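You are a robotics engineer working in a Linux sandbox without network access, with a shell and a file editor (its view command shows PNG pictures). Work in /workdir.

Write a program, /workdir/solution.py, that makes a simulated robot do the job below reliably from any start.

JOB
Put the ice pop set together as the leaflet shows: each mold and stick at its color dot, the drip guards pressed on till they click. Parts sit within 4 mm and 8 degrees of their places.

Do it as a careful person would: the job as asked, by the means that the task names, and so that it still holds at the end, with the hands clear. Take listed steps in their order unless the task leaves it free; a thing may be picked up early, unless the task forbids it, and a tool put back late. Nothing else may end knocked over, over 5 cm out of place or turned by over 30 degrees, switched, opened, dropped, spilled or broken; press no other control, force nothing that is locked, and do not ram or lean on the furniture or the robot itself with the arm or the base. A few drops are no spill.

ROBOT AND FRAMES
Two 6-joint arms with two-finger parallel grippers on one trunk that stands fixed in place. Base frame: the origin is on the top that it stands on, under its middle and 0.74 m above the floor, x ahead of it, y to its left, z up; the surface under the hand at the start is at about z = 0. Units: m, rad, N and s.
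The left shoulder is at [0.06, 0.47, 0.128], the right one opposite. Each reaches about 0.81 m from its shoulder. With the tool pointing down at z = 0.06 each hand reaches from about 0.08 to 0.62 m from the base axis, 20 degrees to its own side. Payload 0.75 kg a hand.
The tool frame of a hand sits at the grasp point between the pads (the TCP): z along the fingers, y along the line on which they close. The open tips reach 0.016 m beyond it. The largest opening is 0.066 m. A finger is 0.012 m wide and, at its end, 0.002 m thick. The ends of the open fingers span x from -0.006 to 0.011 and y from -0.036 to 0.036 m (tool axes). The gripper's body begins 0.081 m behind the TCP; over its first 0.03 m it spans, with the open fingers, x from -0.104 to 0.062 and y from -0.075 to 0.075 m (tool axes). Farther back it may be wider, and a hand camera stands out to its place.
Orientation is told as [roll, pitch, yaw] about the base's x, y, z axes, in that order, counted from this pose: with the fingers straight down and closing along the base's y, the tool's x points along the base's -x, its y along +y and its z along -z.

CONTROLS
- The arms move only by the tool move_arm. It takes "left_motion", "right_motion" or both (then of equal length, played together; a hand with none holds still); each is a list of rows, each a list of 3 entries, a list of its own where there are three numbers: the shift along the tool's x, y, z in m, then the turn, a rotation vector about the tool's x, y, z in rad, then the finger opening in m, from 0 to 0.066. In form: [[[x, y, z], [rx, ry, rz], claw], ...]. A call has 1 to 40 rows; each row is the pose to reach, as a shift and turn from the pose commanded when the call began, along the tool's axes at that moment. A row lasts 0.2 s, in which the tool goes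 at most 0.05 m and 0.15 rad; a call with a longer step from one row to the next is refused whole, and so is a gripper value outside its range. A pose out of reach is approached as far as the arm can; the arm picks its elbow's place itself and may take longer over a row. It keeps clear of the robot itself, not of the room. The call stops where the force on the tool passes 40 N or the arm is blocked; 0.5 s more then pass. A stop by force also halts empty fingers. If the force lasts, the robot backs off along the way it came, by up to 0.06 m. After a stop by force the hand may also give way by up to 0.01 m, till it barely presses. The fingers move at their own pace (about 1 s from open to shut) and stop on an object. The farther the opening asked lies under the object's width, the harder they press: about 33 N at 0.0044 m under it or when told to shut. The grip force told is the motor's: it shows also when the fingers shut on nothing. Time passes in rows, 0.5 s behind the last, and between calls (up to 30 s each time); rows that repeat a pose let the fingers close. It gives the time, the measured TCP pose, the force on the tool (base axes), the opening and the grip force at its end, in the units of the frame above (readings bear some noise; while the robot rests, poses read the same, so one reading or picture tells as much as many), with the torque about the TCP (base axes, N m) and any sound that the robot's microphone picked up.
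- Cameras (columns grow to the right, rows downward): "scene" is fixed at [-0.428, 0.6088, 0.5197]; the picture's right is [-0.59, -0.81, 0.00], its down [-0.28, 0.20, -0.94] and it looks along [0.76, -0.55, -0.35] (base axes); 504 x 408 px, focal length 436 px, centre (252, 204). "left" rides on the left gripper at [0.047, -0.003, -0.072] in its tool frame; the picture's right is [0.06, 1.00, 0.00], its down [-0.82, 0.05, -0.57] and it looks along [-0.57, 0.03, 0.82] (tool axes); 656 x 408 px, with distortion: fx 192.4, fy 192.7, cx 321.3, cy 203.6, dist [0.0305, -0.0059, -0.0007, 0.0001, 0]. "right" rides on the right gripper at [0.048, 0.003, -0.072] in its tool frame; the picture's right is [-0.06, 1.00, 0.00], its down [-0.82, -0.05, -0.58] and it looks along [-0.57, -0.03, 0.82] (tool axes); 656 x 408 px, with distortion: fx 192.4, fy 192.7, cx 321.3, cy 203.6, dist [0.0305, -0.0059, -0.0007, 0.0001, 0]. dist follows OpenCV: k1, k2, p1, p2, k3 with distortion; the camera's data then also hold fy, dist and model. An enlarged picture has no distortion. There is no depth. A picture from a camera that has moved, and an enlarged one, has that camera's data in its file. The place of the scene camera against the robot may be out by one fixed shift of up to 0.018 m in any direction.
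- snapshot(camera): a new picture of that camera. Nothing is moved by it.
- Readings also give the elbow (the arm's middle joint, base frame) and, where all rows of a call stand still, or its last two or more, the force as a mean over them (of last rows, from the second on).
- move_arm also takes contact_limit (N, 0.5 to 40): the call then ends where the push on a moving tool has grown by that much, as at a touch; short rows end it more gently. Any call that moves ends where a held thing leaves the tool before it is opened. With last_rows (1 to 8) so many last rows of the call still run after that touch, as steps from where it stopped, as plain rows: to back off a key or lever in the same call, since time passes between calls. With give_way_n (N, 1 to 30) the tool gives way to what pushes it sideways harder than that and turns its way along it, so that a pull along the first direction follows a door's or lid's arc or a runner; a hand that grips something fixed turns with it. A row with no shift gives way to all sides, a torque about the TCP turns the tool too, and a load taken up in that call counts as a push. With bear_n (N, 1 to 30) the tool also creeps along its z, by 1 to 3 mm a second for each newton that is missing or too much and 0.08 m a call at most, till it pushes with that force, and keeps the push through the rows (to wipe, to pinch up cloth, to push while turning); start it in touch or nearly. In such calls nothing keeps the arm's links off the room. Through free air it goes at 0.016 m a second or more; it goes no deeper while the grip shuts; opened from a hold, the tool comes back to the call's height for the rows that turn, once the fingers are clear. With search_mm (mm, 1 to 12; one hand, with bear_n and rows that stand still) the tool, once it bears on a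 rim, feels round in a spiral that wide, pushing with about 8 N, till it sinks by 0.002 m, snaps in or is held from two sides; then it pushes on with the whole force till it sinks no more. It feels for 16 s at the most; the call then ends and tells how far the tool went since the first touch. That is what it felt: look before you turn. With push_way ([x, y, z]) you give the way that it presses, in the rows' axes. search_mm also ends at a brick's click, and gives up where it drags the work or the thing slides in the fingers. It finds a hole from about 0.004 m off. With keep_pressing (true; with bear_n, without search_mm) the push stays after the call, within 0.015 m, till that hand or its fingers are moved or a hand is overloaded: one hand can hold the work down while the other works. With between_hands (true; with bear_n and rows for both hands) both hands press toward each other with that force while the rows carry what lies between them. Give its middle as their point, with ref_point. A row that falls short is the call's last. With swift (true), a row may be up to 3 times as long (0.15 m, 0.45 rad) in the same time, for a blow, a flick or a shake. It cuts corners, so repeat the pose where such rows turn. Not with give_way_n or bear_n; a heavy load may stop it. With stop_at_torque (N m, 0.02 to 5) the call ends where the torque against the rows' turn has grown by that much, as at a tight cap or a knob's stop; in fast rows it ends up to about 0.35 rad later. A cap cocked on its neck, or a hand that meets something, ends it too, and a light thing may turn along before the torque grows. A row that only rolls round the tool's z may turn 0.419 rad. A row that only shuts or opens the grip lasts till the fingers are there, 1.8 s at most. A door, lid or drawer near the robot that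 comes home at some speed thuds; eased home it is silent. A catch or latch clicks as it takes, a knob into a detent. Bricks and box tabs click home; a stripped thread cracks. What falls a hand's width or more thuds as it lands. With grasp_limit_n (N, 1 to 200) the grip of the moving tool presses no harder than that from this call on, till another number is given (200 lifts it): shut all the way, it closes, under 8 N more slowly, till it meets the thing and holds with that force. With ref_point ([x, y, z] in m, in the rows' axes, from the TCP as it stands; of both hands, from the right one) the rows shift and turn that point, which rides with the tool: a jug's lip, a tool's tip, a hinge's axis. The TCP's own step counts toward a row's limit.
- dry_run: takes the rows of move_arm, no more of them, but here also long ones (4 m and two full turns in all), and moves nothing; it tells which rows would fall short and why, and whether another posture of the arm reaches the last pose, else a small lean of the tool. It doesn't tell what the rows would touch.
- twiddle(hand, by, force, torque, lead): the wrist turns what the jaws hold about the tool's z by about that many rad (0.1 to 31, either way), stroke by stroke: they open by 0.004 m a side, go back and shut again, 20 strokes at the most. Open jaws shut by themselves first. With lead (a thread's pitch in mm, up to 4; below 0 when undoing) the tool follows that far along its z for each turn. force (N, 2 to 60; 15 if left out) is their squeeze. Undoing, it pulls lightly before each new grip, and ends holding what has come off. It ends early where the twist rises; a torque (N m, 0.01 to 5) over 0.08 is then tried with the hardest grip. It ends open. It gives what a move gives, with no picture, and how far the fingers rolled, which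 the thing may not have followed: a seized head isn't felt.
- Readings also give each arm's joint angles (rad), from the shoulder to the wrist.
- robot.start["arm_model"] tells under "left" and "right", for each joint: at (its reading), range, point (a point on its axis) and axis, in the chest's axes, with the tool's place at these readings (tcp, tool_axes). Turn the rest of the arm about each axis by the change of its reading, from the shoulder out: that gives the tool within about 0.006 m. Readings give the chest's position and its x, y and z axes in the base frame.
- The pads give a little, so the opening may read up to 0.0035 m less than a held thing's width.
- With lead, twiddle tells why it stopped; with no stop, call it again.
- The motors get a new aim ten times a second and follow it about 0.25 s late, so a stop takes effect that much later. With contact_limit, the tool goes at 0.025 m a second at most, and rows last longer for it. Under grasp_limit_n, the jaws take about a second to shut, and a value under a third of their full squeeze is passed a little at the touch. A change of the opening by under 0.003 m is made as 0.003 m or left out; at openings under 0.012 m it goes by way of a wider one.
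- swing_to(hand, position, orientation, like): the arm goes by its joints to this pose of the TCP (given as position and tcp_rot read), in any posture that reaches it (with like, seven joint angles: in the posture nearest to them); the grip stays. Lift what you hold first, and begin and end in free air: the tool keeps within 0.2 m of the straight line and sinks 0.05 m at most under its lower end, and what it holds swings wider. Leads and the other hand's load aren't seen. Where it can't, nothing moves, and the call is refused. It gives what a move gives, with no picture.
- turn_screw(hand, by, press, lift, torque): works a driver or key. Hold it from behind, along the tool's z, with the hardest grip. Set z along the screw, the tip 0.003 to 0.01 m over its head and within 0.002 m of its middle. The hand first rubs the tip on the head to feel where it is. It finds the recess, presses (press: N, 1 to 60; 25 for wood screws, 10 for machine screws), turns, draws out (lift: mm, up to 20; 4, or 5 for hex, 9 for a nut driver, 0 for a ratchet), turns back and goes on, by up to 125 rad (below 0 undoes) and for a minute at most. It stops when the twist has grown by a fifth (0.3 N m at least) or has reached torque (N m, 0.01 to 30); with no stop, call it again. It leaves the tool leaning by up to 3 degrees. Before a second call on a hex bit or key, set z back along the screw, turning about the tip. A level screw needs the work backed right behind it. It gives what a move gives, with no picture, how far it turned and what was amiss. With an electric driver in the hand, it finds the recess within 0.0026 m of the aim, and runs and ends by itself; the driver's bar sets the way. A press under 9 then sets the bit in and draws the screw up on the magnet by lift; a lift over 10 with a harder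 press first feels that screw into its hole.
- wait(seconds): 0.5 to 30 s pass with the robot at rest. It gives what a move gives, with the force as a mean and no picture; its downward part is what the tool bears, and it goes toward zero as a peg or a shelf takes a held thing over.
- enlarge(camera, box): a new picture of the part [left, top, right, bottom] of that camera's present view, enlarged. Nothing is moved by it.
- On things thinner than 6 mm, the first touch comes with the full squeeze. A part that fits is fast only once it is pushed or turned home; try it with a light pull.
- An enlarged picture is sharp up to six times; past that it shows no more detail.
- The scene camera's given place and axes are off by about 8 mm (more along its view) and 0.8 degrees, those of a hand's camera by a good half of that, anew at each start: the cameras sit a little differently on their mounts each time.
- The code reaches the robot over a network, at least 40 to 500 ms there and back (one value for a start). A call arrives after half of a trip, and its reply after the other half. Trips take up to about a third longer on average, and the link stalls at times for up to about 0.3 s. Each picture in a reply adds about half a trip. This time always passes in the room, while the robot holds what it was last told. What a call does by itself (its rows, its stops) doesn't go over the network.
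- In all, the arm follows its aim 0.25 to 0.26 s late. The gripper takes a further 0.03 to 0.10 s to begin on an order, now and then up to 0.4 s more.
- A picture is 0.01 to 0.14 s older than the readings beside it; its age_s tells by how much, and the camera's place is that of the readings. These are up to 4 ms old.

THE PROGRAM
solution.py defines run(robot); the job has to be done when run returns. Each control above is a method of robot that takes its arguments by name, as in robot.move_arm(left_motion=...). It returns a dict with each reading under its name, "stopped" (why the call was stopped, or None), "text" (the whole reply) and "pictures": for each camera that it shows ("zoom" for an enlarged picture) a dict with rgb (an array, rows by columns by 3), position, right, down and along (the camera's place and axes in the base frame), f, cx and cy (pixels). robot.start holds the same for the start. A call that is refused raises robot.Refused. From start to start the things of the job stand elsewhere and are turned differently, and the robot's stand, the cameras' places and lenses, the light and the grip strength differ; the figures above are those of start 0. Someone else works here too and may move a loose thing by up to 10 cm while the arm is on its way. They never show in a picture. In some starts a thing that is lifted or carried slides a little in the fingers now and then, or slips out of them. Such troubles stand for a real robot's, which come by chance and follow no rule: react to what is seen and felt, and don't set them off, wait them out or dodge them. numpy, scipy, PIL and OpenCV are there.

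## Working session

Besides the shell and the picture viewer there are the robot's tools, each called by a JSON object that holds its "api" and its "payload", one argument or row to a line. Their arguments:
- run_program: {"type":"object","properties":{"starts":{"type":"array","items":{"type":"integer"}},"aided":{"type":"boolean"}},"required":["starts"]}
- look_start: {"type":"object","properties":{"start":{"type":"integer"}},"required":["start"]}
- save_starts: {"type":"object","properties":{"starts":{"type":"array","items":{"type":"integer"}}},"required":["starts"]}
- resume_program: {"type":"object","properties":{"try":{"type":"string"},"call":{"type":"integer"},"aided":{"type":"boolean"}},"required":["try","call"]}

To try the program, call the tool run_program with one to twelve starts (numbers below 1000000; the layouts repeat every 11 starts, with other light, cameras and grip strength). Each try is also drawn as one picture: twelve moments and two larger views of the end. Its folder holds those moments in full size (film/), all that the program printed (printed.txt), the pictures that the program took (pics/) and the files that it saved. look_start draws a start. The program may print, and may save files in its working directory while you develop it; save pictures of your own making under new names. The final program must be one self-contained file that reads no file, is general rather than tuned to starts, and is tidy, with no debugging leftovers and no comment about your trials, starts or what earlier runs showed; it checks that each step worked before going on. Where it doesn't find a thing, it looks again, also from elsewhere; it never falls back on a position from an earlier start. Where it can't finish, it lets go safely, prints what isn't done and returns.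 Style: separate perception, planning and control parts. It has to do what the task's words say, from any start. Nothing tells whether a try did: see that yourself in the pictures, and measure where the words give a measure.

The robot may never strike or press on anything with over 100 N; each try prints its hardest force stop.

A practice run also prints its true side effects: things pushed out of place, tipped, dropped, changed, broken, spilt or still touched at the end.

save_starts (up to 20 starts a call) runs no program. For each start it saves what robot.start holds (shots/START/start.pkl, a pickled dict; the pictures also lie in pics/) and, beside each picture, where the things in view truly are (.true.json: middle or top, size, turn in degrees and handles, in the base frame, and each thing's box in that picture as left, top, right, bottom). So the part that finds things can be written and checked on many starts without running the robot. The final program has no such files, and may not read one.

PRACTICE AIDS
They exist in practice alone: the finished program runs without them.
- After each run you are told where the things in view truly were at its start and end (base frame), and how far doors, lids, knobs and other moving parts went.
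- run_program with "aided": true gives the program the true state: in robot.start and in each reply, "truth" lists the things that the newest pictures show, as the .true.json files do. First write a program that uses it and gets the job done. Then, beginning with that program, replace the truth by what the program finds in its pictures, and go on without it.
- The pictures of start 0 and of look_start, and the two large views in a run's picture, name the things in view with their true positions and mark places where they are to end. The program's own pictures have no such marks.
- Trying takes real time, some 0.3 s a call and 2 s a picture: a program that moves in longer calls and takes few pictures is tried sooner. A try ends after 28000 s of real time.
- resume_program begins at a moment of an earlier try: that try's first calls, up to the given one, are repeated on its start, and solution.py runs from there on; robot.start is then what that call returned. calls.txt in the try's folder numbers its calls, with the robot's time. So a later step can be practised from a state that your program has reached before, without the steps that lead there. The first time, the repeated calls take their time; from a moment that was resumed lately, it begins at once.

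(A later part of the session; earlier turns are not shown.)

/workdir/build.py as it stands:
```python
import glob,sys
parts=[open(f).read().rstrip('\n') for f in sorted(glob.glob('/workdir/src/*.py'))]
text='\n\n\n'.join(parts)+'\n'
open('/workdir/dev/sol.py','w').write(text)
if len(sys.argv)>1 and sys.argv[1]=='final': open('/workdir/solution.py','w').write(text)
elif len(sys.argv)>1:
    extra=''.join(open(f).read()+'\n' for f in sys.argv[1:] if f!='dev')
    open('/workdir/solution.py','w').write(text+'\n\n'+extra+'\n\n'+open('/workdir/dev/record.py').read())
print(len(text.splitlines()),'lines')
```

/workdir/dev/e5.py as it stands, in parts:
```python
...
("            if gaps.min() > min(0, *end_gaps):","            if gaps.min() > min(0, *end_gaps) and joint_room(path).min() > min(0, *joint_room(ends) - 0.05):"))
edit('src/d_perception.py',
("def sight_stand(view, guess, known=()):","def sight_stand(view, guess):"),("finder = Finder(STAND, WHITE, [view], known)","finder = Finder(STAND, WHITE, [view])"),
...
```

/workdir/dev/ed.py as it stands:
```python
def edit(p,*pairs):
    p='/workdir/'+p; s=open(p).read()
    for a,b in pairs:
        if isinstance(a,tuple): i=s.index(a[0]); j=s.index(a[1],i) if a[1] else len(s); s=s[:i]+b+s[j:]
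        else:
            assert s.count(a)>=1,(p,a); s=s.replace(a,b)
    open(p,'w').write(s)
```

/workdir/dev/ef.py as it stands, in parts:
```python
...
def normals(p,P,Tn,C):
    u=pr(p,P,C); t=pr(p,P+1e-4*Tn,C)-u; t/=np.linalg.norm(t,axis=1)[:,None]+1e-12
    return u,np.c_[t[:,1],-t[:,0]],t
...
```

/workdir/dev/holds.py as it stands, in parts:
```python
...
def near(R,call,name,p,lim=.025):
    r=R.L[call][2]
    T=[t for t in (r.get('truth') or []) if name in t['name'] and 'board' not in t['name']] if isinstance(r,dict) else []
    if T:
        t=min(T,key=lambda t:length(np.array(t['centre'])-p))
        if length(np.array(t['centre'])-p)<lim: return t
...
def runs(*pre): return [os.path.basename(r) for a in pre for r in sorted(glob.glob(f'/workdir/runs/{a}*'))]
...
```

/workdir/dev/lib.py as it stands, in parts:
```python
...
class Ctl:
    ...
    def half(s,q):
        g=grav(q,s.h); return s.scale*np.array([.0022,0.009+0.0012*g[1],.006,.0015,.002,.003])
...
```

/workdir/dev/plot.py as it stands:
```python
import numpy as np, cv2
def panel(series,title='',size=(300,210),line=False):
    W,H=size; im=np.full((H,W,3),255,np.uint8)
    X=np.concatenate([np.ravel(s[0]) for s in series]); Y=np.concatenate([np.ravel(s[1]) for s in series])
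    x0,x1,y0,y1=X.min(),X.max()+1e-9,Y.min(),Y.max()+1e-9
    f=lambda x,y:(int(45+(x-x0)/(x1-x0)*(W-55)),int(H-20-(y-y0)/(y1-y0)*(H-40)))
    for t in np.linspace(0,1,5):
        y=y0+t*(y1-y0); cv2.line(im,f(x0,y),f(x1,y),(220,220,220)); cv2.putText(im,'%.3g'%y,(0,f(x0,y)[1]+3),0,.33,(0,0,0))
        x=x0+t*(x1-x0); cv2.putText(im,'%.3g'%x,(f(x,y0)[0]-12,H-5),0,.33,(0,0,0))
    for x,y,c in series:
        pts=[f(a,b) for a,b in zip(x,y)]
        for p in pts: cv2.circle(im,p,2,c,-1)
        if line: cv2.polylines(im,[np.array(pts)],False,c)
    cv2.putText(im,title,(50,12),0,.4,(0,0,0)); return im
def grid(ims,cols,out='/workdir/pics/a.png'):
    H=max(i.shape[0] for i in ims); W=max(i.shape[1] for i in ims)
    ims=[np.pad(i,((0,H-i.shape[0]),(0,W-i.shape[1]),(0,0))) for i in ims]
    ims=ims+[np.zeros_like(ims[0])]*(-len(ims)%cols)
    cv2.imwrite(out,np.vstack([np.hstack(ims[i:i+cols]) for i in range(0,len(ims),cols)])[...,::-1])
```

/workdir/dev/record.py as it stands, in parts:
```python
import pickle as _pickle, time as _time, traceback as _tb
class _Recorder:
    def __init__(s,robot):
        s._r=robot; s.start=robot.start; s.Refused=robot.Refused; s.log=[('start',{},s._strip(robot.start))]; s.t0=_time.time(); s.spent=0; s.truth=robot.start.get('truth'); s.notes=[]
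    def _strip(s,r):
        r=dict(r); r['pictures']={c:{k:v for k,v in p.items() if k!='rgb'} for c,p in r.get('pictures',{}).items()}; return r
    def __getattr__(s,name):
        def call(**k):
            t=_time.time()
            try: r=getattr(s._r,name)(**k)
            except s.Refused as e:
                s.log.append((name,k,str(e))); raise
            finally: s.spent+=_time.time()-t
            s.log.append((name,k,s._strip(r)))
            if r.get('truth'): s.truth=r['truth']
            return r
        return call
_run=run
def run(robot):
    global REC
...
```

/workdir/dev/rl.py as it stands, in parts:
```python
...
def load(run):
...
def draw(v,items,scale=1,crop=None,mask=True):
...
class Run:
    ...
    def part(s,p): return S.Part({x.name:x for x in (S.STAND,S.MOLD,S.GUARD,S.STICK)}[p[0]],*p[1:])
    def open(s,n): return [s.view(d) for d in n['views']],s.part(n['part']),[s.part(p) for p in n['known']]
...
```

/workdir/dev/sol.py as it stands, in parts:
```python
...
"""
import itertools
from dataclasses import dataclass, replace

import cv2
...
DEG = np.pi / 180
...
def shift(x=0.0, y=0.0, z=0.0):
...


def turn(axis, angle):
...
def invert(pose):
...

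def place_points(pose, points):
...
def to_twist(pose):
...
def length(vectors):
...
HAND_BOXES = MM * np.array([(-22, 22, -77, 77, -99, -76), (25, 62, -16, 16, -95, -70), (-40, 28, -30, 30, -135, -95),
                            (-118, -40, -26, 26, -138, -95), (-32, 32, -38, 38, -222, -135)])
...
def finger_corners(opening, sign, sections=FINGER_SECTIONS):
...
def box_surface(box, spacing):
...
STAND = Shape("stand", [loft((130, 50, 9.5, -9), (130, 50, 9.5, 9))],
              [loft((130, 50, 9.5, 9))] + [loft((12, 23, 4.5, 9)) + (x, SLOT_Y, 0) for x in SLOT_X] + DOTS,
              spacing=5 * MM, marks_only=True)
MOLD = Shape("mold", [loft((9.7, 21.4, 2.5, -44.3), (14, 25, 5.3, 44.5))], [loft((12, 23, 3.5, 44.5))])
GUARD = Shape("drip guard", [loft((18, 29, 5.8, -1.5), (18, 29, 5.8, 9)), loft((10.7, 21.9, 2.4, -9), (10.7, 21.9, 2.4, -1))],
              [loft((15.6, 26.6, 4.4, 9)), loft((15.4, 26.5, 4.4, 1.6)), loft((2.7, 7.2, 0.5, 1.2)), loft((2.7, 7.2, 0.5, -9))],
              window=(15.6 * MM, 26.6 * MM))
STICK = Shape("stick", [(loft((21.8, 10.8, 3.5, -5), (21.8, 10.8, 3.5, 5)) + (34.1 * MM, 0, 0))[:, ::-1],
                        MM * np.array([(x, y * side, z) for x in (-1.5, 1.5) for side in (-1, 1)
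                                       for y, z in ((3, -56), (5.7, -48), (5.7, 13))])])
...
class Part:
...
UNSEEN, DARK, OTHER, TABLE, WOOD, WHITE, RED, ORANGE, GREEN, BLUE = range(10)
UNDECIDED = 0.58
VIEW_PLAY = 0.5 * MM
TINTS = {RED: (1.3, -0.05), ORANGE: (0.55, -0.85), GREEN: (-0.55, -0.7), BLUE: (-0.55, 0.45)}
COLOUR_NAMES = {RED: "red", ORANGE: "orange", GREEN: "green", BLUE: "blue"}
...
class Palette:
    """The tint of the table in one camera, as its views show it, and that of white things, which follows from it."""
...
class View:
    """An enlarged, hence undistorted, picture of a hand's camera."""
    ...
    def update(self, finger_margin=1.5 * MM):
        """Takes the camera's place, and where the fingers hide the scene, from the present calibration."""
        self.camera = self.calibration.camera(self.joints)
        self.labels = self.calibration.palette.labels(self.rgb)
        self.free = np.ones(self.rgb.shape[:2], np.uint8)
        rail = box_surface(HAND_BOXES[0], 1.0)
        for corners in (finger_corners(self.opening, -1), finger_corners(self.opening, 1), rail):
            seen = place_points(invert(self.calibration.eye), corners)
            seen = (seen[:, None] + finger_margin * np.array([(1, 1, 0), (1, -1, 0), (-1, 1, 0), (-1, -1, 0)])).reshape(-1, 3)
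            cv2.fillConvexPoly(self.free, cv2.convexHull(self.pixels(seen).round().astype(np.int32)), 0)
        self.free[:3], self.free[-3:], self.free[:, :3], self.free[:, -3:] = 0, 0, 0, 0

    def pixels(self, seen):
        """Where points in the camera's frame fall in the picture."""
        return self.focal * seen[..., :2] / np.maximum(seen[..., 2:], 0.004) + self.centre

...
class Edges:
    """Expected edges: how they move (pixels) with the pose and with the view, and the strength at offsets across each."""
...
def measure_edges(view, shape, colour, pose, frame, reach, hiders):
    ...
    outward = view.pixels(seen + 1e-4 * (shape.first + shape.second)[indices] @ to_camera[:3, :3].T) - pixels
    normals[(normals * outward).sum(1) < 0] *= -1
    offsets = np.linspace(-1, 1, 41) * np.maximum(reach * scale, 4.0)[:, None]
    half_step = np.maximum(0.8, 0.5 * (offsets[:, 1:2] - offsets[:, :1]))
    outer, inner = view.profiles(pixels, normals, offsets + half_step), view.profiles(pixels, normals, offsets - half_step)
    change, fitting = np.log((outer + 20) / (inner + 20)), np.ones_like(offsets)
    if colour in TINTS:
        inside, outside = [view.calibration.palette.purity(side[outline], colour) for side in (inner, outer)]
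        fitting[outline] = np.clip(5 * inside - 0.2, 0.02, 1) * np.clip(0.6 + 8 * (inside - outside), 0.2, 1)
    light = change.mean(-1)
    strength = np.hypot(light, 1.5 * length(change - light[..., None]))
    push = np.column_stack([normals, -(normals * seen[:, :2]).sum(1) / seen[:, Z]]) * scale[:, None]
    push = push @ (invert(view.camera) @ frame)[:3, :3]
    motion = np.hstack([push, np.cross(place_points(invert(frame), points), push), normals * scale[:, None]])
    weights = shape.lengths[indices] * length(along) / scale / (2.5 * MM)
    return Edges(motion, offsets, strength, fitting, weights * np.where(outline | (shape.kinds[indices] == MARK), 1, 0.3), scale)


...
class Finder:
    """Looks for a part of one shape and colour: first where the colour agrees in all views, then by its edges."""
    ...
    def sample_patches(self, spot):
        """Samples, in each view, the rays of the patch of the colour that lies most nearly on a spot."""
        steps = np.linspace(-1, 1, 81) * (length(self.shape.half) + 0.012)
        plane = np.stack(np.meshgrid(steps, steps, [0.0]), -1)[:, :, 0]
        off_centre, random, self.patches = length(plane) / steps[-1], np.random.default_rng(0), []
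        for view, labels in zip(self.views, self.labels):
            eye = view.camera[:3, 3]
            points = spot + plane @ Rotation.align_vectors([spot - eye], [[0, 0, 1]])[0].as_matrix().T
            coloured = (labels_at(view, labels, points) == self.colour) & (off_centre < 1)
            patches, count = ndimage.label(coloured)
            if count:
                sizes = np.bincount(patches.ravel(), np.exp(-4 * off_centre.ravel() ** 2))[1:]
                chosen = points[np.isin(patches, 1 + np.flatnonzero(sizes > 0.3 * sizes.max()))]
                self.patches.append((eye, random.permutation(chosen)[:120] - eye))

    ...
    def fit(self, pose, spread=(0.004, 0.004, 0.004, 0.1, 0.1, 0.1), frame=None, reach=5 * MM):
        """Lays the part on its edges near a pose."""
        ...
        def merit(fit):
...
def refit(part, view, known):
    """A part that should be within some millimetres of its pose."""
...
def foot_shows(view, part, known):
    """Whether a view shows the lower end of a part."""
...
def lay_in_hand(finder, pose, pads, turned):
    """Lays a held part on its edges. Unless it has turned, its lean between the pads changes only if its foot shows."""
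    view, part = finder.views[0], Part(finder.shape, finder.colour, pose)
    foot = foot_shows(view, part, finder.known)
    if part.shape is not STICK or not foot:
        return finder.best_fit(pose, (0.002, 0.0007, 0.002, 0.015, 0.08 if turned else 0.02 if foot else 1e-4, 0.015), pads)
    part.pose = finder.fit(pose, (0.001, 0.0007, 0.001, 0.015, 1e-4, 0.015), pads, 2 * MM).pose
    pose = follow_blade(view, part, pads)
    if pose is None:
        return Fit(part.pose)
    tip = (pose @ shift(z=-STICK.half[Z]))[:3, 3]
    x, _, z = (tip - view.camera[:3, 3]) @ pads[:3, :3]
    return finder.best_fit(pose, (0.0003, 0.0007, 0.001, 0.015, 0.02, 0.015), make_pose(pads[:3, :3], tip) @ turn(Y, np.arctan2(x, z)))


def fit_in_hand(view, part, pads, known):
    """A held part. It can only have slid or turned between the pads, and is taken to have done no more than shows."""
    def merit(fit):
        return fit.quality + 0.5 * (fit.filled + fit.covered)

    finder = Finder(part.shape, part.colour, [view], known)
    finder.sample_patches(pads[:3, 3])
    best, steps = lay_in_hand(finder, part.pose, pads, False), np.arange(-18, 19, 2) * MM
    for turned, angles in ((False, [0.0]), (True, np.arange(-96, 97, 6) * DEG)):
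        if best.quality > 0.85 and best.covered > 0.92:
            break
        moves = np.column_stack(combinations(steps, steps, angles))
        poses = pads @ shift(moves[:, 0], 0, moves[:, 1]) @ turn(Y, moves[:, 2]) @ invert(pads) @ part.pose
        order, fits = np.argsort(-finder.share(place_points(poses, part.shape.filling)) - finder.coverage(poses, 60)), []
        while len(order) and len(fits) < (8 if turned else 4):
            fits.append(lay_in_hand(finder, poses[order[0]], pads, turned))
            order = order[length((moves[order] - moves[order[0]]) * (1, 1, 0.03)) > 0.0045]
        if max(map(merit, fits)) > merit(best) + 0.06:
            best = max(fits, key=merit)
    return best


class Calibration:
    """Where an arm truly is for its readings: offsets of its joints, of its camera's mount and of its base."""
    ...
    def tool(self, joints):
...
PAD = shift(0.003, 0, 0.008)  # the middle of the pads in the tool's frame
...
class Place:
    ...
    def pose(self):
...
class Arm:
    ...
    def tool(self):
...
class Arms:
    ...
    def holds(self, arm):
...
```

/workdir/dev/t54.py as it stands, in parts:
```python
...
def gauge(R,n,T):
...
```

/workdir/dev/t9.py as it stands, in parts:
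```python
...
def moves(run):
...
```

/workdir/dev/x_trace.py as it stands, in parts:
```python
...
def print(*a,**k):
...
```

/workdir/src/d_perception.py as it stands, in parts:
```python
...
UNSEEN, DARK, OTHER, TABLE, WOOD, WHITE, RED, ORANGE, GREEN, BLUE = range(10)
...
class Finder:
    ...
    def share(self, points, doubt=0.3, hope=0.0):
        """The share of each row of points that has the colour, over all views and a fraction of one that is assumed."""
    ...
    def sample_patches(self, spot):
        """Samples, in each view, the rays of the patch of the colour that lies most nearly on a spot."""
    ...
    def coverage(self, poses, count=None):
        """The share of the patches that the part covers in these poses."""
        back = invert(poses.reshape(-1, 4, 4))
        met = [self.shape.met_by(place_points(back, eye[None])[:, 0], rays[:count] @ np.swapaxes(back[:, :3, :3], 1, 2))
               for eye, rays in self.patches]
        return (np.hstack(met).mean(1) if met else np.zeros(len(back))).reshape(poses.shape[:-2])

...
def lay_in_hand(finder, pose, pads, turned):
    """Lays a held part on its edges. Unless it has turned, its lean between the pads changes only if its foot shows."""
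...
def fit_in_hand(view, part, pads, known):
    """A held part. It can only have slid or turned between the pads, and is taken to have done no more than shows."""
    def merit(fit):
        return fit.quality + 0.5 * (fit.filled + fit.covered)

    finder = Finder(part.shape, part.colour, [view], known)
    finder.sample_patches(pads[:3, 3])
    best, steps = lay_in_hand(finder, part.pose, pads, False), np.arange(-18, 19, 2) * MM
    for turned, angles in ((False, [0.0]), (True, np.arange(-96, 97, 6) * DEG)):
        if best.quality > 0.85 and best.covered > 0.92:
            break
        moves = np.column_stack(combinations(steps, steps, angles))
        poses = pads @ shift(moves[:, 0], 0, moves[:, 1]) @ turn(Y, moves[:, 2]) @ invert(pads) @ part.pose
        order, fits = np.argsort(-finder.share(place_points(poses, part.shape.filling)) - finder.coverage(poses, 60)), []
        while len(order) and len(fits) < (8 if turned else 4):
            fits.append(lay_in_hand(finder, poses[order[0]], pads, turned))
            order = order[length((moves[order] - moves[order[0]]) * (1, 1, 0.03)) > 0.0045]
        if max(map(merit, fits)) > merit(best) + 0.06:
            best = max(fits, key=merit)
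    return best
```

```bash
cd /workdir/dev; export OMP_NUM_THREADS=1 OPENBLAS_NUM_THREADS=1; python t56.py mold 1.0 023_start13/163 023_start15/430 023_start15/437; python st1.py mold 023_start15 | sed -n '/#43/,/#49/p' | head -4
```

```text
023_start13/163 H0 q0.80 f0.94 c0.97 n65 [-3.7  0.2 -1.7  0.2  0.7  0.6] best q0.88 f0.92 c1.00 n38
023_start15/430 H0 q0.86 f0.93 c1.00 n45 [ 0.2 -0.  -0.7  0.6  0.4 -0. ] best q0.86 f0.93 c1.00 n45
023_start15/437 H0 q0.85 f0.93 c1.00 n43 [ 0.4  0.3 -1.3 -0.7 -0.3  0.1] best q0.85 f0.93 c1.00 n43
start15 #437 l lean -17 w25 | est c  0.5  1.3 tilt -0.0 -1.4 | true c  0.6  0.7 tilt 1 | err -0.1  0.6 -1.3 line.
start15 #446 l lean -19 w25 | est c -0.1  0.3 tilt -0.0 -2.7 | true c  0.0 -1.2 tilt 2 | err -0.2  1.5 -4.6 line.
start15 #456 l lean -18 w25 | est c -0.2  1.1 tilt  0.2 -3.0 | true c  0.6  0.7 tilt 0 | err -0.7  0.4 -4.5 line.
start15 #467 l lean -18 w25 | est c -1.4  1.5 tilt  0.3 -1.5 | true c -0.5  4.2 tilt 2 | err -0.8 -2.6 -6.5 line.
```

View /workdir/pics/a.png

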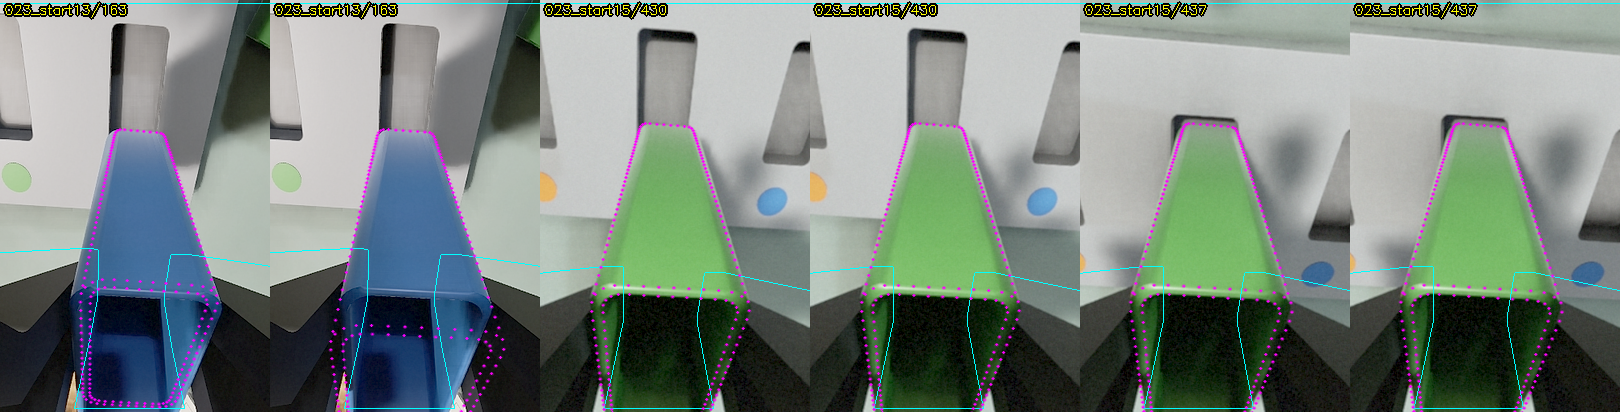

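```bash
cd /workdir/dev; export OMP_NUM_THREADS=1 OPENBLAS_NUM_THREADS=1; cat > e6.py <<'E'
from ed import edit
edit('src/a_geometry.py',('import itertools\n','import itertools\nfrom copy import copy\n'))
edit('src/d_perception.py',
(('''        self.free = np.ones(self.rgb.shape[:2], np.uint8)''','''    def pixels('''),
'''        self.mask([finger_corners(self.opening, sign) for sign in (-1, 1)], finger_margin)

    def mask(self, fingers, margin):
        self.free = np.ones(self.rgb.shape[:2], np.uint8)
        for corners in [box_surface(HAND_BOXES[0], 1.0), *fingers]:
            seen = place_points(invert(self.calibration.eye), corners)
            seen = (seen[:, None] + margin * np.array([(1, 1, 0), (1, -1, 0), (-1, 1, 0), (-1, -1, 0)])).reshape(-1, 3)
            cv2.fillConvexPoly(self.free, cv2.convexHull(self.pixels(seen).round().astype(np.int32)), 0)
        self.free[:3], self.free[-3:], self.free[:, :3], self.free[:, -3:] = 0, 0, 0, 0

    def between_fingers(self):
        """The same view for a held part, of which the fingers hide nothing."""
        view = copy(self)
        view.mask([], 0.0)
        return view

'''),
('''np.clip(5 * inside - 0.2, 0.02, 1) * np.clip(0.6 + 8 * (inside - outside), 0.2, 1)''','''np.clip(5 * inside + P['in0'], P['in1'], 1) * np.clip(P['dr0'] + 8 * (inside - outside), P['dr1'], 1)'''),
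('''UNDECIDED = 0.58
''','''UNDECIDED = 0.58
P = dict(in0=1, in1=1, dr0=1, dr1=1, cov=2.0, sup=0.15, fill=0.5, margin=0.06, cross=0, foot=0.01, rays=120)
'''),
('''    return Edges(motion''','''    weights *= 1 + P['cross'] * normals[:, Y] ** 2
    return Edges(motion'''),
('random.permutation(chosen)[:120]',"random.permutation(chosen)[:P['rays']]"),
('0.02 if foot else',"P['foot'] if foot else"),
('''return fit.quality + 0.5 * (fit.filled + fit.covered)

    finder = Finder(part.shape, part.colour, [view], known)''','''return fit.quality + P['sup'] * np.log(fit.support + 1) + P['fill'] * fit.filled + P['cov'] * fit.covered

    finder = Finder(part.shape, part.colour, [view.between_fingers()], known)'''),
('if best.quality > 0.85 and best.covered > 0.92:','if best.quality > 0.9 and best.covered > 0.99:'),
('merit(best) + 0.06',"merit(best) + P['margin']"))
E
python e6.py; cd ..; python build.py; cd dev; cat > t59.py <<'E'
"""collects first looks with their pick-time priors"""
from t54 import *
out=[]
for run in runs('022','023'):
    R=rl.Run(run)
    for h in holds(R):
        (v,),part,known=R.open(h['refit']); f=refit(part,v,known); g=invert(f.pose)@v.calibration.tool(h['joints'])
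        for i,n in enumerate(h['looks'][:2]):
            (v,),part,known=R.open(n); T=v.calibration.tool(v.joints); part.pose=T@invert(g); t=near(R,n['call'],h['name'],n['pose'][:3,3]); G=gauge(R,n,None)
            if t is None or known: continue
            out.append(dict(id='%s/%d'%(run,n['call']),view=n['views'][0],run=run,name=h['name'],colour=part.colour,prior=part.pose,pads=T@PAD,true=np.array(t['centre'])+(0 if G is None else G*(1,1,0)),gauge=G is not None,tilt=t['tilt'],i=i,rgb=cv2.imencode('.png',v.rgb)[1],f=v.focal,c=v.centre,mount=v.calibration.mount))
pickle.dump(out,open('out/hands.pkl','wb')); print(len(out))
E
python t59.py; cat > t60.py <<'E'
"""t60.py kind 'k=v,k=v' ... : false alarms and recovery from slides and turns"""
import sys,pickle,numpy as np,sol as S,time
from sol import *
D=[d for d in pickle.load(open('out/hands.pkl','rb')) if sys.argv[1] in d['name']]; shape={'mold':MOLD,'stick':STICK,'guard':GUARD}[sys.argv[1]]
def view(d):
    v=d['view']; pal=Palette(); pal.table,pal.white=v['table'],v['white']
    return View(dict(rgb=cv2.imdecode(d['rgb'],1),f=d['f'],cx=d['c'][0]+.5,cy=d['c'][1]+.5),Calibration(v['side'],d['mount'],pal,v['errors']),v['joints'],v['opening'])
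def clean(d):
    e=d['prior'][:3,3]-d['true']; return abs(e[2])<.0025 and (not d['gauge'] or length(e[:2])<.003) and abs(np.degrees(np.arccos(d['prior'][2,2]))-d['tilt'])<1.6
foot=shift(z=-shape.half[2])
def test(opt,step=1,show=0):
    base=dict(S.P); S.P.update({k:eval(v) for k,v in (x.split('=') for x in opt.split(',') if x)}); res={k:[] for k in('still','slide','turn','real')}; t0=time.time(); bad=[]
    for j,d in list(enumerate(D))[::step]:
        v=view(d); pads=d['pads']; rnd=np.random.default_rng(j); fit=lambda P:fit_in_hand(v,Part(shape,d['colour'],P),pads,[])
        f=fit(d['prior']); ez=1000*(f.pose[2,3]-d['true'][2]); et=np.degrees(np.arccos(f.pose[2,2]))-d['tilt']
        if not clean(d):
            res['real'].append(abs(ez)<2.5 and abs(et)<3)
            if not res['real'][-1]: bad.append('real %s z%.1f t%.1f q%.2f'%(d['id'],ez,et,f.quality))
            continue
        res['still'].append((ez,et,f.quality))
        if abs(ez)>2.5 or abs(et)>1.8: bad.append('still %s z%.1f t%.1f'%(d['id'],ez,et)); continue
        F=Finder(shape,d['colour'],[v.between_fingers()]); blind=not foot_shows(v.between_fingers(),Part(shape,0,f.pose),[])
        if j%2==0 or step>1: a=rnd.uniform(0,6.3); r=rnd.uniform(.003,.011); M=shift(r*np.cos(a),0,r*np.sin(a)); k='slide'
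        if j%2==1: M=turn(Y,rnd.choice([-1,1])*rnd.choice([4,8,15,40,70])*DEG); k='turn'
        g=fit(pads@M@invert(pads)@d['prior']); e=1000*((g.pose@foot)[:3,3]-(f.pose@foot)[:3,3]); ok=length(e[:2])<1.5 and abs(e[2])<3; res[k].append((blind,ok))
        if not ok and not(blind and k=='turn'): bad.append('%s %s b%d e %s q%.2f'%(k,d['id'],blind,e.round(1),g.quality))
    s=np.array(res['still']); r=lambda k,b:'%d/%d'%(sum(o for bl,o in res[k] if bl==b),sum(bl==b for bl,o in res[k]))
    print('%-40s'%opt,'still bad %d/%d z %.2f+-%.2f q %.2f %.2f'%(sum((abs(s[:,0])>2.5)|(abs(s[:,1])>1.8)),len(s),np.median(s[:,0]),s[:,0].std(),s[:,2].mean(),s[:,2].min()),'| real %d/%d'%(sum(res['real']),len(res['real'])),'| slide',r('slide',0),r('slide',1),'| turn',r('turn',0),r('turn',1),'| %.0fs'%(time.time()-t0),flush=True)
    for b in bad[:show]: print('   ',b)
    S.P.update(base)
if __name__=='__main__':
    for opt in sys.argv[3:]: test(opt,show=int(sys.argv[2]))
E
(python t60.py mold 0 "" "cross=2" > out/a.txt & python t60.py mold 0 "dr0=0.5,dr1=0.15" "dr0=0.5,dr1=0.15,in0=0.2,in1=0.2,cross=2" > out/b.txt; wait); cat out/a.txt out/b.txt
```

```text
2163 lines
402
                                         still bad 3/159 z -0.21+-2.82 q 0.91 0.77 | real 20/25 | slide 54/57 17/22 | turn 39/56 8/21 | 90s
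cross=2                                  still bad 7/159 z -0.23+-1.07 q 0.91 0.78 | real 22/25 | slide 57/58 17/19 | turn 40/57 6/18 | 78s
dr0=0.5,dr1=0.15                         still bad 4/159 z -0.32+-2.11 q 0.89 0.77 | real 21/25 | slide 56/57 20/21 | turn 35/56 9/21 | 108s
dr0=0.5,dr1=0.15,in0=0.2,in1=0.2,cross=2 still bad 8/159 z -0.28+-2.87 q 0.89 0.75 | real 20/25 | slide 56/57 17/19 | turn 36/56 11/19 | 90s
```

```bash
cd /workdir/dev; export OMP_NUM_THREADS=1 OPENBLAS_NUM_THREADS=1; sed -i "s/bad.append('%s %s b%d e %s q%.2f'%(k,d\['id'\],blind,e.round(1),g.quality))/bad.append('%s %s b%d M %s e %s q%.2f (%.2f) c%.2f'%(k,d['id'],blind,(to_twist(M)[[0,2,4]]*[1000,1000,57.3]).round(),e.round(1),g.quality,f.quality,g.covered))/" t60.py; python t60.py mold 45 "cross=1,dr0=0.5,dr1=0.15"
```

```text
cross=1,dr0=0.5,dr1=0.15                 still bad 6/159 z -0.29+-2.68 q 0.89 0.74 | real 21/25 | slide 58/59 15/17 | turn 34/57 10/20 | 88s
    turn 022_start0/173 b0 M [0. 0. 4.] e [ 1.9  1.2 -0.1] q0.85 (0.88) c1.00
    turn 022_start0/194 b0 M [ 0.  0. 70.] e [ 2.8  0.6 -0.6] q0.86 (0.87) c1.00
    turn 022_start1/169 b0 M [ 0.  0. 40.] e [-0.9 -3.1 -1. ] q0.88 (0.89) c0.97
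    still 022_start1/229 z-3.0 t-0.5
    still 022_start1/259 z32.3 t90.7
    turn 022_start2/148 b0 M [  0.   0. -40.] e [-0.4  3.4 -0.4] q0.78 (0.82) c0.98
    turn 022_start2/171 b0 M [0. 0. 4.] e [ 0.3  3.2 -0.3] q0.80 (0.85) c1.00
    turn 022_start2/194 b0 M [ 0.  0. 70.] e [ 1.9 -5.1  1. ] q0.79 (0.88) c0.99
    turn 022_start4/126 b0 M [ 0.  0. 40.] e [-14.   50.5  17.5] q0.80 (0.85) c0.93
    turn 022_start4/148 b0 M [ 0.  0. 15.] e [-1.9 -1.3 -0.4] q0.86 (0.89) c0.97
    turn 022_start4/171 b0 M [  0.   0. -40.] e [-3.4 -0.4  0.2] q0.85 (0.87) c1.00
    slide 022_start5/102 b1 M [-6.  5.  0.] e [-1.9  0.  -9.9] q0.85 (0.88) c1.00
    turn 022_start5/191 b0 M [0. 0. 4.] e [1.  6.2 1.8] q0.81 (0.79) c0.99
    real 023_start10/235 z4.3 t10.5 q0.84
    turn 023_start10/271 b0 M [ 0.  0. -4.] e [-1.6  4.2 -1.7] q0.86 (0.83) c0.99
    turn 023_start11/171 b0 M [0. 0. 8.] e [ 1.6  1.4 -0.2] q0.83 (0.89) c1.00
    turn 023_start12/130 b0 M [  0.   0. -70.] e [ 1.1  1.3 -0.3] q0.87 (0.89) c1.00
    turn 023_start12/173 b0 M [0. 0. 8.] e [1.2 4.3 0.9] q0.80 (0.83) c0.99
    turn 023_start12/236 b0 M [ 0.  0. 15.] e [-1.  -1.2  0.3] q0.86 (0.87) c1.00
    turn 023_start14/145 b0 M [  0.   0. -40.] e [ 11.7 -42.   25.3] q0.56 (0.91) c0.98
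    still 023_start15/244 z2.6 t10.4
    slide 023_start15/334 b0 M [5. 9. 0.] e [-8.6 -2.1  1.9] q0.82 (0.83) c0.98
    turn 023_start15/437 b0 M [  0.   0. -70.] e [-1.8 -1.7 -1.4] q0.87 (0.86) c0.99
    still 023_start18/116 z-1.3 t2.1
    turn 023_start6/138 b0 M [  0.   0. -40.] e [ 1.   3.  -0.3] q0.81 (0.82) c0.98
    still 023_start7/115 z2.3 t4.7
    turn 023_start7/137 b0 M [ 0.  0. 15.] e [-3.8 -1.9 -1.2] q0.88 (0.85) c0.97
    slide 023_start8/183 b1 M [2. 2. 0.] e [-0.2 -4.5 -0.6] q0.92 (0.91) c0.99
    turn 023_start8/352 b0 M [ 0.  0. 15.] e [ 0.4 -1.6  0.3] q0.85 (0.86) c1.00
    turn 023_start8/428 b0 M [ 0.  0. 15.] e [ 5.5 -0.5 -0.4] q0.87 (0.89) c1.00
    still 023_start9/136 z-1.7 t2.4
    turn 023_start9/330 b0 M [ 0.  0. 15.] e [1.  3.8 1.5] q0.86 (0.89) c1.00
    turn 023_start9/352 b0 M [ 0.  0. 70.] e [1.3 3.8 0.7] q0.85 (0.87) c1.00
    real 023_start9/369 z3.9 t3.4 q0.94
    real 023_start9/376 z5.6 t4.2 q0.93
    real 023_start9/464 z-1.7 t-3.5 q0.93
```

```bash
cd /workdir/dev; export OMP_NUM_THREADS=1 OPENBLAS_NUM_THREADS=1; sed -i "s/P = dict(in0=1, in1=1, dr0=1, dr1=1, cov=2.0, sup=0.15, fill=0.5, margin=0.06, cross=0/P = dict(in0=1, in1=1, dr0=0.5, dr1=0.15, cov=2.0, sup=0.15, fill=0.5, margin=0.06, cross=1/" ../src/d_perception.py; (cd ..; python build.py); cat > t61.py <<'E'
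import sys; ids=sys.argv[2:]; import t60; from t60 import *; import rl; from plot import grid
ims=[]
for a in ids:
    d=[d for d in D if d['id'].endswith(a)][0]; v=view(d); pads=d['pads']; part=Part(shape,d['colour'],d['prior']); F=Finder(shape,d['colour'],[v.between_fingers()]); F.sample_patches(pads[:3,3]); h0=lay_in_hand(F,part.pose,pads,False); fit=fit_in_hand(v,part,pads,[])
    ch=lambda f:'q%.2f f%.2f c%.2f n%.0f %s'%(f.quality,f.filled,f.covered,f.support,(to_twist(invert(pads)@f.pose@invert(part.pose)@pads)*[1000,1000,1000,57,57,57]).round(1))
    print(a,'H0',ch(h0),'best',ch(fit)); v=v.between_fingers(); v.rgb=(255*(v.rgb/255.)**.6).astype(np.uint8)
    for P in (h0.pose,fit.pose): ims.append(rl.text(rl.draw(v,[(shape,P)],.8)[:,150:390],a))
grid(ims,6,'/workdir/pics/a.png')
E
python t61.py mold start1/259 start15/244 start7/115 start1/229 start9/136 start10/235
```

```text
2163 lines
start1/259 H0 q0.78 f0.70 c1.00 n110 [ 0.  -1.2  2.  -0.3  0.  -0.2] best q0.91 f0.97 c1.00 n171 [ -4.7  -0.9  12.1   0.5 -89.9   0.2]
start15/244 H0 q0.90 f0.60 c0.98 n168 [-0.7 -0.7  0.5 -0.3 -0.  -0.8] best q0.87 f0.78 c1.00 n184 [ -2.2  -0.6  -2.6  -0.2 -11.5  -0.6]
start7/115 H0 q0.82 f0.42 c0.99 n107 [-0.5 -0.   0.8  0.4 -0.  -0.8] best q0.80 f0.71 c1.00 n112 [ 1.5  0.2 -1.   0.2  6.1 -0.1]
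start1/229 H0 q0.81 f0.96 c0.98 n150 [-0.1 -0.4  1.5 -0.1 -0.   0.5] best q0.88 f0.96 c0.97 n162 [-0.8  0.3  3.7 -0.3 -0.   0.3]
start9/136 H0 q0.88 f0.99 c1.00 n79 [ 0.7  0.2  0.6  0.2  0.  -0.1] best q0.95 f0.99 c1.00 n86 [ 0.3  0.2  3.9  0.1  4.3 -0.1]
start10/235 H0 q0.62 f0.36 c0.93 n66 [ 2.1  0.5 -0.9 -0.2 -0.  -1.2] best q0.84 f0.87 c0.97 n181 [ 6.1  0.9 16.4 -2.1 59.9  1. ]
```

View /workdir/pics/a.png

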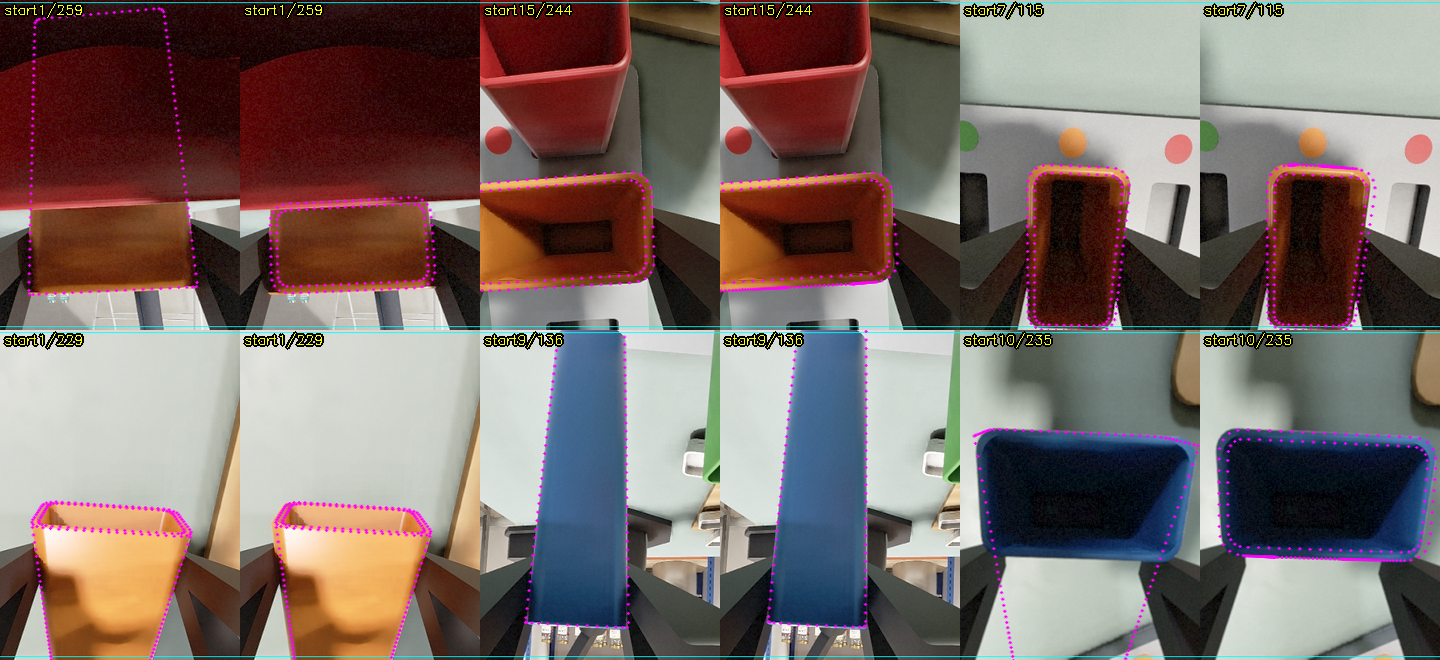

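```bash
cd /workdir/dev; export OMP_NUM_THREADS=1 OPENBLAS_NUM_THREADS=1; sed -i "s/merit(best) + P\['margin'\]/merit(best) + P['margin'] + P['m2'] * turned/; s/P = dict(/P = dict(m2=0.06, /" ../src/d_perception.py; (cd ..; python build.py); sed -i "s/if sys.argv\[1\] in d\['name'\]\]/if sys.argv[1] in d['name'] and d['id']!='022_start1\/259']/" t60.py; (python t60.py mold 0 "fill=0.2,margin=0.08" "fill=0.2,margin=0.08,dr0=1,dr1=1" "fill=0.2,margin=0.08,cov=1,rays=300" > out/a.txt & (python t60.py stick 12 "fill=0.2,margin=0.08"; python t60.py guard 8 "fill=0.2,margin=0.08" "fill=0.2,margin=0.08,cov=0.5") > out/b.txt; wait); cat out/a.txt out/b.txt | cut -c1-170
```

```text
2163 lines
fill=0.2,margin=0.08                     still bad 0/158 z -0.28+-0.60 q 0.89 0.74 | real 21/25 | slide 51/57 18/22 | turn 47/58 7/21 | 101s
fill=0.2,margin=0.08,dr0=1,dr1=1         still bad 2/158 z -0.26+-0.67 q 0.91 0.79 | real 22/25 | slide 51/57 14/22 | turn 43/55 9/22 | 84s
fill=0.2,margin=0.08,cov=1,rays=300      still bad 0/158 z -0.28+-0.59 q 0.89 0.74 | real 22/25 | slide 52/57 19/22 | turn 45/58 7/21 | 97s
fill=0.2,margin=0.08                     still bad 8/66 z -0.84+-1.12 q 0.88 0.75 | real 36/38 | slide 22/28 1/1 | turn 17/28 1/1 | 70s
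    turn 022_start0/483 b0 M [  0.   0. -15.] e [ 0.4 -0.3  3.4] q0.79 (0.90) c1.00
    slide 022_start0/510 b0 M [-0.  5.  0.] e [ 4.   1.  -7.6] q0.85 (0.86) c0.97
    still 022_start0/541 z-2.5 t3.2
    turn 022_start1/430 b0 M [ 0.  0. -4.] e [2.  4.2 2. ] q0.88 (0.95) c1.00
    slide 022_start1/447 b0 M [-0. 11.  0.] e [  1.2   3.4 -11. ] q0.80 (0.90) c0.85
    slide 022_start2/333 b0 M [-6. -3.  0.] e [-1.1  3.6 -7.7] q0.83 (0.93) c1.00
    turn 022_start2/340 b0 M [ 0.  0. 70.] e [-7.  20.4 -2.7] q0.92 (0.97) c1.00
    turn 022_start2/429 b0 M [  0.   0. -40.] e [-10.6  33.1   8.5] q0.81 (0.86) c0.99
    still 022_start3/326 z-0.6 t2.1
    slide 022_start3/348 b0 M [-5.  0.  0.] e [ 2.5 -1.1 -0. ] q0.79 (0.76) c0.95
    still 022_start3/355 z-1.1 t-1.9
    still 022_start3/381 z4.6 t28.5
fill=0.2,margin=0.08                     still bad 45/105 z -0.17+-8.84 q 0.78 0.46 | real 5/9 | slide 0/0 30/40 | turn 0/0 2/20 | 100s
    slide 022_start0/398 b1 M [ 7. -2.  0.] e [14.9  6.2 18.6] q0.65 (0.89) c0.73
    still 022_start0/403 z11.5 t0.4
    still 022_start1/275 z16.3 t-0.3
    still 022_start1/281 z21.3 t20.2
    still 022_start1/305 z19.8 t0.0
    still 022_start1/310 z20.0 t18.6
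    still 022_start1/343 z5.8 t1.0
    still 022_start1/374 z16.7 t-0.3
fill=0.2,margin=0.08,cov=0.5             still bad 1/105 z -0.68+-2.23 q 0.90 0.77 | real 8/9 | slide 0/0 37/52 | turn 0/0 8/52 | 114s
    slide 022_start0/398 b1 M [ 7. -2.  0.] e [4.7 2.  6. ] q0.74 (0.89) c0.63
    slide 022_start1/305 b1 M [-0. 11.  0.] e [-1.2 -4.6  4.3] q0.73 (0.92) c0.62
    slide 022_start3/235 b1 M [ 6. -8.  0.] e [ 2.2 -5.1  5.9] q0.69 (0.90) c0.74
    slide 022_start4/188 b1 M [10.  0.  0.] e [ 9.2  2.5 -0.1] q0.66 (0.89) c0.80
    slide 022_start4/281 b1 M [-1. -8.  0.] e [17.3  4.8 18.6] q0.67 (0.89) c0.79
    slide 022_start5/353 b1 M [ 2. -9.  0.] e [ 0.4 -4.8  5.8] q0.75 (0.95) c0.79
    slide 023_start10/287 b1 M [-6. -5.  0.] e [ 7.9 -9.4 13.4] q0.66 (0.92) c0.88
    still 023_start10/294 z21.9 t29.0
```

```bash
cd /workdir/dev; export OMP_NUM_THREADS=1 OPENBLAS_NUM_THREADS=1; cat > e6.py <<'E'
from ed import edit
edit('src/d_perception.py',
('if met else np.zeros(len(back))','if met else np.ones(len(back))'),
('''    finder.sample_patches(pads[:3, 3])
    best, steps''','''    if part.colour != WHITE:
        finder.sample_patches(pads[:3, 3])
    best, steps'''),
('''        order, fits = np.argsort(-finder.share(place_points(poses, part.shape.filling)) - finder.coverage(poses, 60)), []
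        while len(order) and len(fits) < (8 if turned else 4):''','''        scores = finder.share(place_points(poses, part.shape.filling)) + finder.coverage(poses, 60)
        order, fits = np.argsort(P['near'] * length(moves[:, :2]) - scores), []
        while len(order) and len(fits) < P['tries']:'''),
("P = dict(m2=0.06, ","P = dict(near=5, tries=10, m2=0.06, "),("cov=2.0, sup=0.15, fill=0.5, margin=0.06","cov=1.0, sup=0.15, fill=0.2, margin=0.08"),("rays=120","rays=300"))
edit('dev/t59.py',("            out.append(dict(","""            m=[m for m in R.notes if m['kind']=='refit' and m['part'][0]=='stand' and h['grip']<m['call']<=n['call']]; kn=m[-1]['known'][:-1] if m else h['refit']['known']
            out.append(dict(known=kn,"""))
edit('dev/t60.py',(" and d['id']!='022_start1/259'",""),("Part(shape,d['colour'],P),pads,[])","Part(shape,d['colour'],P),pads,known(d))"),("def clean(d)","""def known(d): return [Part({x.name:x for x in (STAND,MOLD,GUARD,STICK)}[p[0]],*p[1:]) for p in d['known']]
def clean(d)"""),("blind=not foot_shows(v.between_fingers(),Part(shape,0,f.pose),[])","blind=shape is not GUARD and not foot_shows(v.between_fingers(),Part(shape,0,f.pose),known(d))"))
edit('dev/t61.py',("[v.between_fingers()]); F.sample_patches(pads[:3,3]);","[v.between_fingers()],known(d)); shape is GUARD or F.sample_patches(pads[:3,3]);"),("part,pads,[])","part,pads,known(d))"))
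E
python e6.py; (cd ..; python build.py); python t59.py; (python t60.py guard 10 "" > out/a.txt & (python t60.py stick 24 "") > out/b.txt; wait); cat out/a.txt out/b.txt | cut -c1-170
```

```text
2165 lines
402
                                         still bad 0/107 z -0.71+-0.42 q 0.90 0.74 | real 6/7 | slide 53/54 0/0 | turn 35/53 0/0 | 81s
    turn 022_start1/343 b0 M [ 0.  0. 40.] e [-4.  -8.9  4.9] q0.57 (0.93) c1.00
    turn 022_start2/278 b0 M [  0.   0. -40.] e [ -3.3   9.3 -10.7] q0.79 (0.93) c1.00
    turn 022_start4/193 b0 M [ 0.  0. -8.] e [-1.9 -0.8 -2.9] q0.70 (0.87) c1.00
    turn 022_start4/256 b0 M [ 0.  0. 15.] e [-4.1 -0.7 -1.9] q0.67 (0.93) c1.00
    turn 022_start5/248 b0 M [ 0.  0. 40.] e [-0.5 -9.7  1. ] q0.69 (0.93) c1.00
    turn 022_start5/278 b0 M [ 0.  0. 15.] e [ 0.1 -4.2  0.7] q0.74 (0.94) c1.00
    turn 022_start5/307 b0 M [  0.   0. -40.] e [0.3 6.3 1. ] q0.64 (0.94) c1.00
    turn 022_start5/338 b0 M [ 0.  0. -8.] e [-1.5  1.   1.2] q0.85 (0.94) c1.00
    turn 023_start10/391 b0 M [ 0.  0. 15.] e [ 1.7 -2.6  6.6] q0.72 (0.90) c1.00
    turn 023_start11/392 b0 M [ 0.  0. -4.] e [ 0.1  3.1 -3.3] q0.68 (0.86) c1.00
                                         still bad 6/70 z -0.59+-1.38 q 0.89 0.75 | real 31/34 | slide 25/28 2/3 | turn 0/2 5/31 | 105s
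    slide 022_start0/510 b0 M [-0.  5.  0.] e [ 4.2  1.1 -8.2] q0.84 (0.85) c0.97
    slide 022_start1/423 b1 M [ 5. -1.  0.] e [-1.2 -2.5  1.8] q0.83 (0.88) c1.00
    still 022_start2/423 z6.6 t31.1
    still 022_start3/326 z-0.7 t2.1
    still 022_start3/381 z4.5 t28.5
    real 022_start4/321 z-4.1 t0.2 q0.83
    slide 022_start5/384 b0 M [-1. -8.  0.] e [0.2 1.8 0.1] q0.88 (0.86) c1.00
    still 023_start10/445 z-3.9 t16.9
    still 023_start11/499 z-2.6 t6.2
    turn 023_start11/505 b0 M [ 0.  0. 15.] e [-1.9 -0.5 -0.5] q0.89 (0.87) c1.00
    slide 023_start11/570 b0 M [-7. -6.  0.] e [ 2.7  0.9 -5.5] q0.84 (0.80) c0.96
    still 023_start14/1226 z-2.8 t2.7
    real 023_start14/1253 z-4.9 t18.6 q0.88
    real 023_start14/1277 z3.3 t-1.4 q0.79
    turn 023_start16/426 b0 M [ 0.  0. 70.] e [-0.1 -2.  -0.8] q0.90 (0.91) c1.00
```

```bash
cd /workdir/dev; export OMP_NUM_THREADS=1 OPENBLAS_NUM_THREADS=1; python t61.py stick start2/423 start3/381 start10/445 start11/499 start14/1253 start4/321
```

```text
start2/423 H0 q0.00 f0.00 c0.00 n0 [ 0.7  0.1 -1.8 -0.6  0.  -0.1] best q0.85 f0.93 c0.97 n67 [ 11.8  -2.1  -6.6  -1.5 -32.   -0.1]
start3/381 H0 q0.63 f0.88 c1.00 n73 [ 0.8 -0.8  0.9  0.  -1.6  1.7] best q0.82 f0.97 c0.99 n68 [ 10.9  -0.7  -3.3   0.6 -30.    0.8]
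start10/445 H0 q0.80 f0.98 c0.98 n91 [ 0.5 -0.9 -1.5 -0.6 -0.  -0. ] best q0.92 f0.99 c0.99 n93 [  4.8  -1.    1.5   0.3 -19.7   0.2]
start11/499 H0 q0.85 f0.99 c0.96 n106 [-2.6  0.1  1.7 -0.5 10.3 -0.6] best q0.85 f0.99 c0.96 n106 [-2.6  0.1  1.7 -0.5 10.3 -0.6]
start14/1253 H0 q0.75 f0.91 c0.98 n86 [ 1.3 -0.  -3.2  0.2  0.   0.4] best q0.88 f0.99 c0.98 n89 [  4.6  -0.1   2.7   0.7 -20.5   0.6]
start4/321 H0 q0.83 f0.99 c0.97 n81 [-0.9 -0.7  1.6 -0.5 -0.  -0. ] best q0.83 f0.99 c0.97 n81 [-0.9 -0.7  1.6 -0.5 -0.  -0. ]
```

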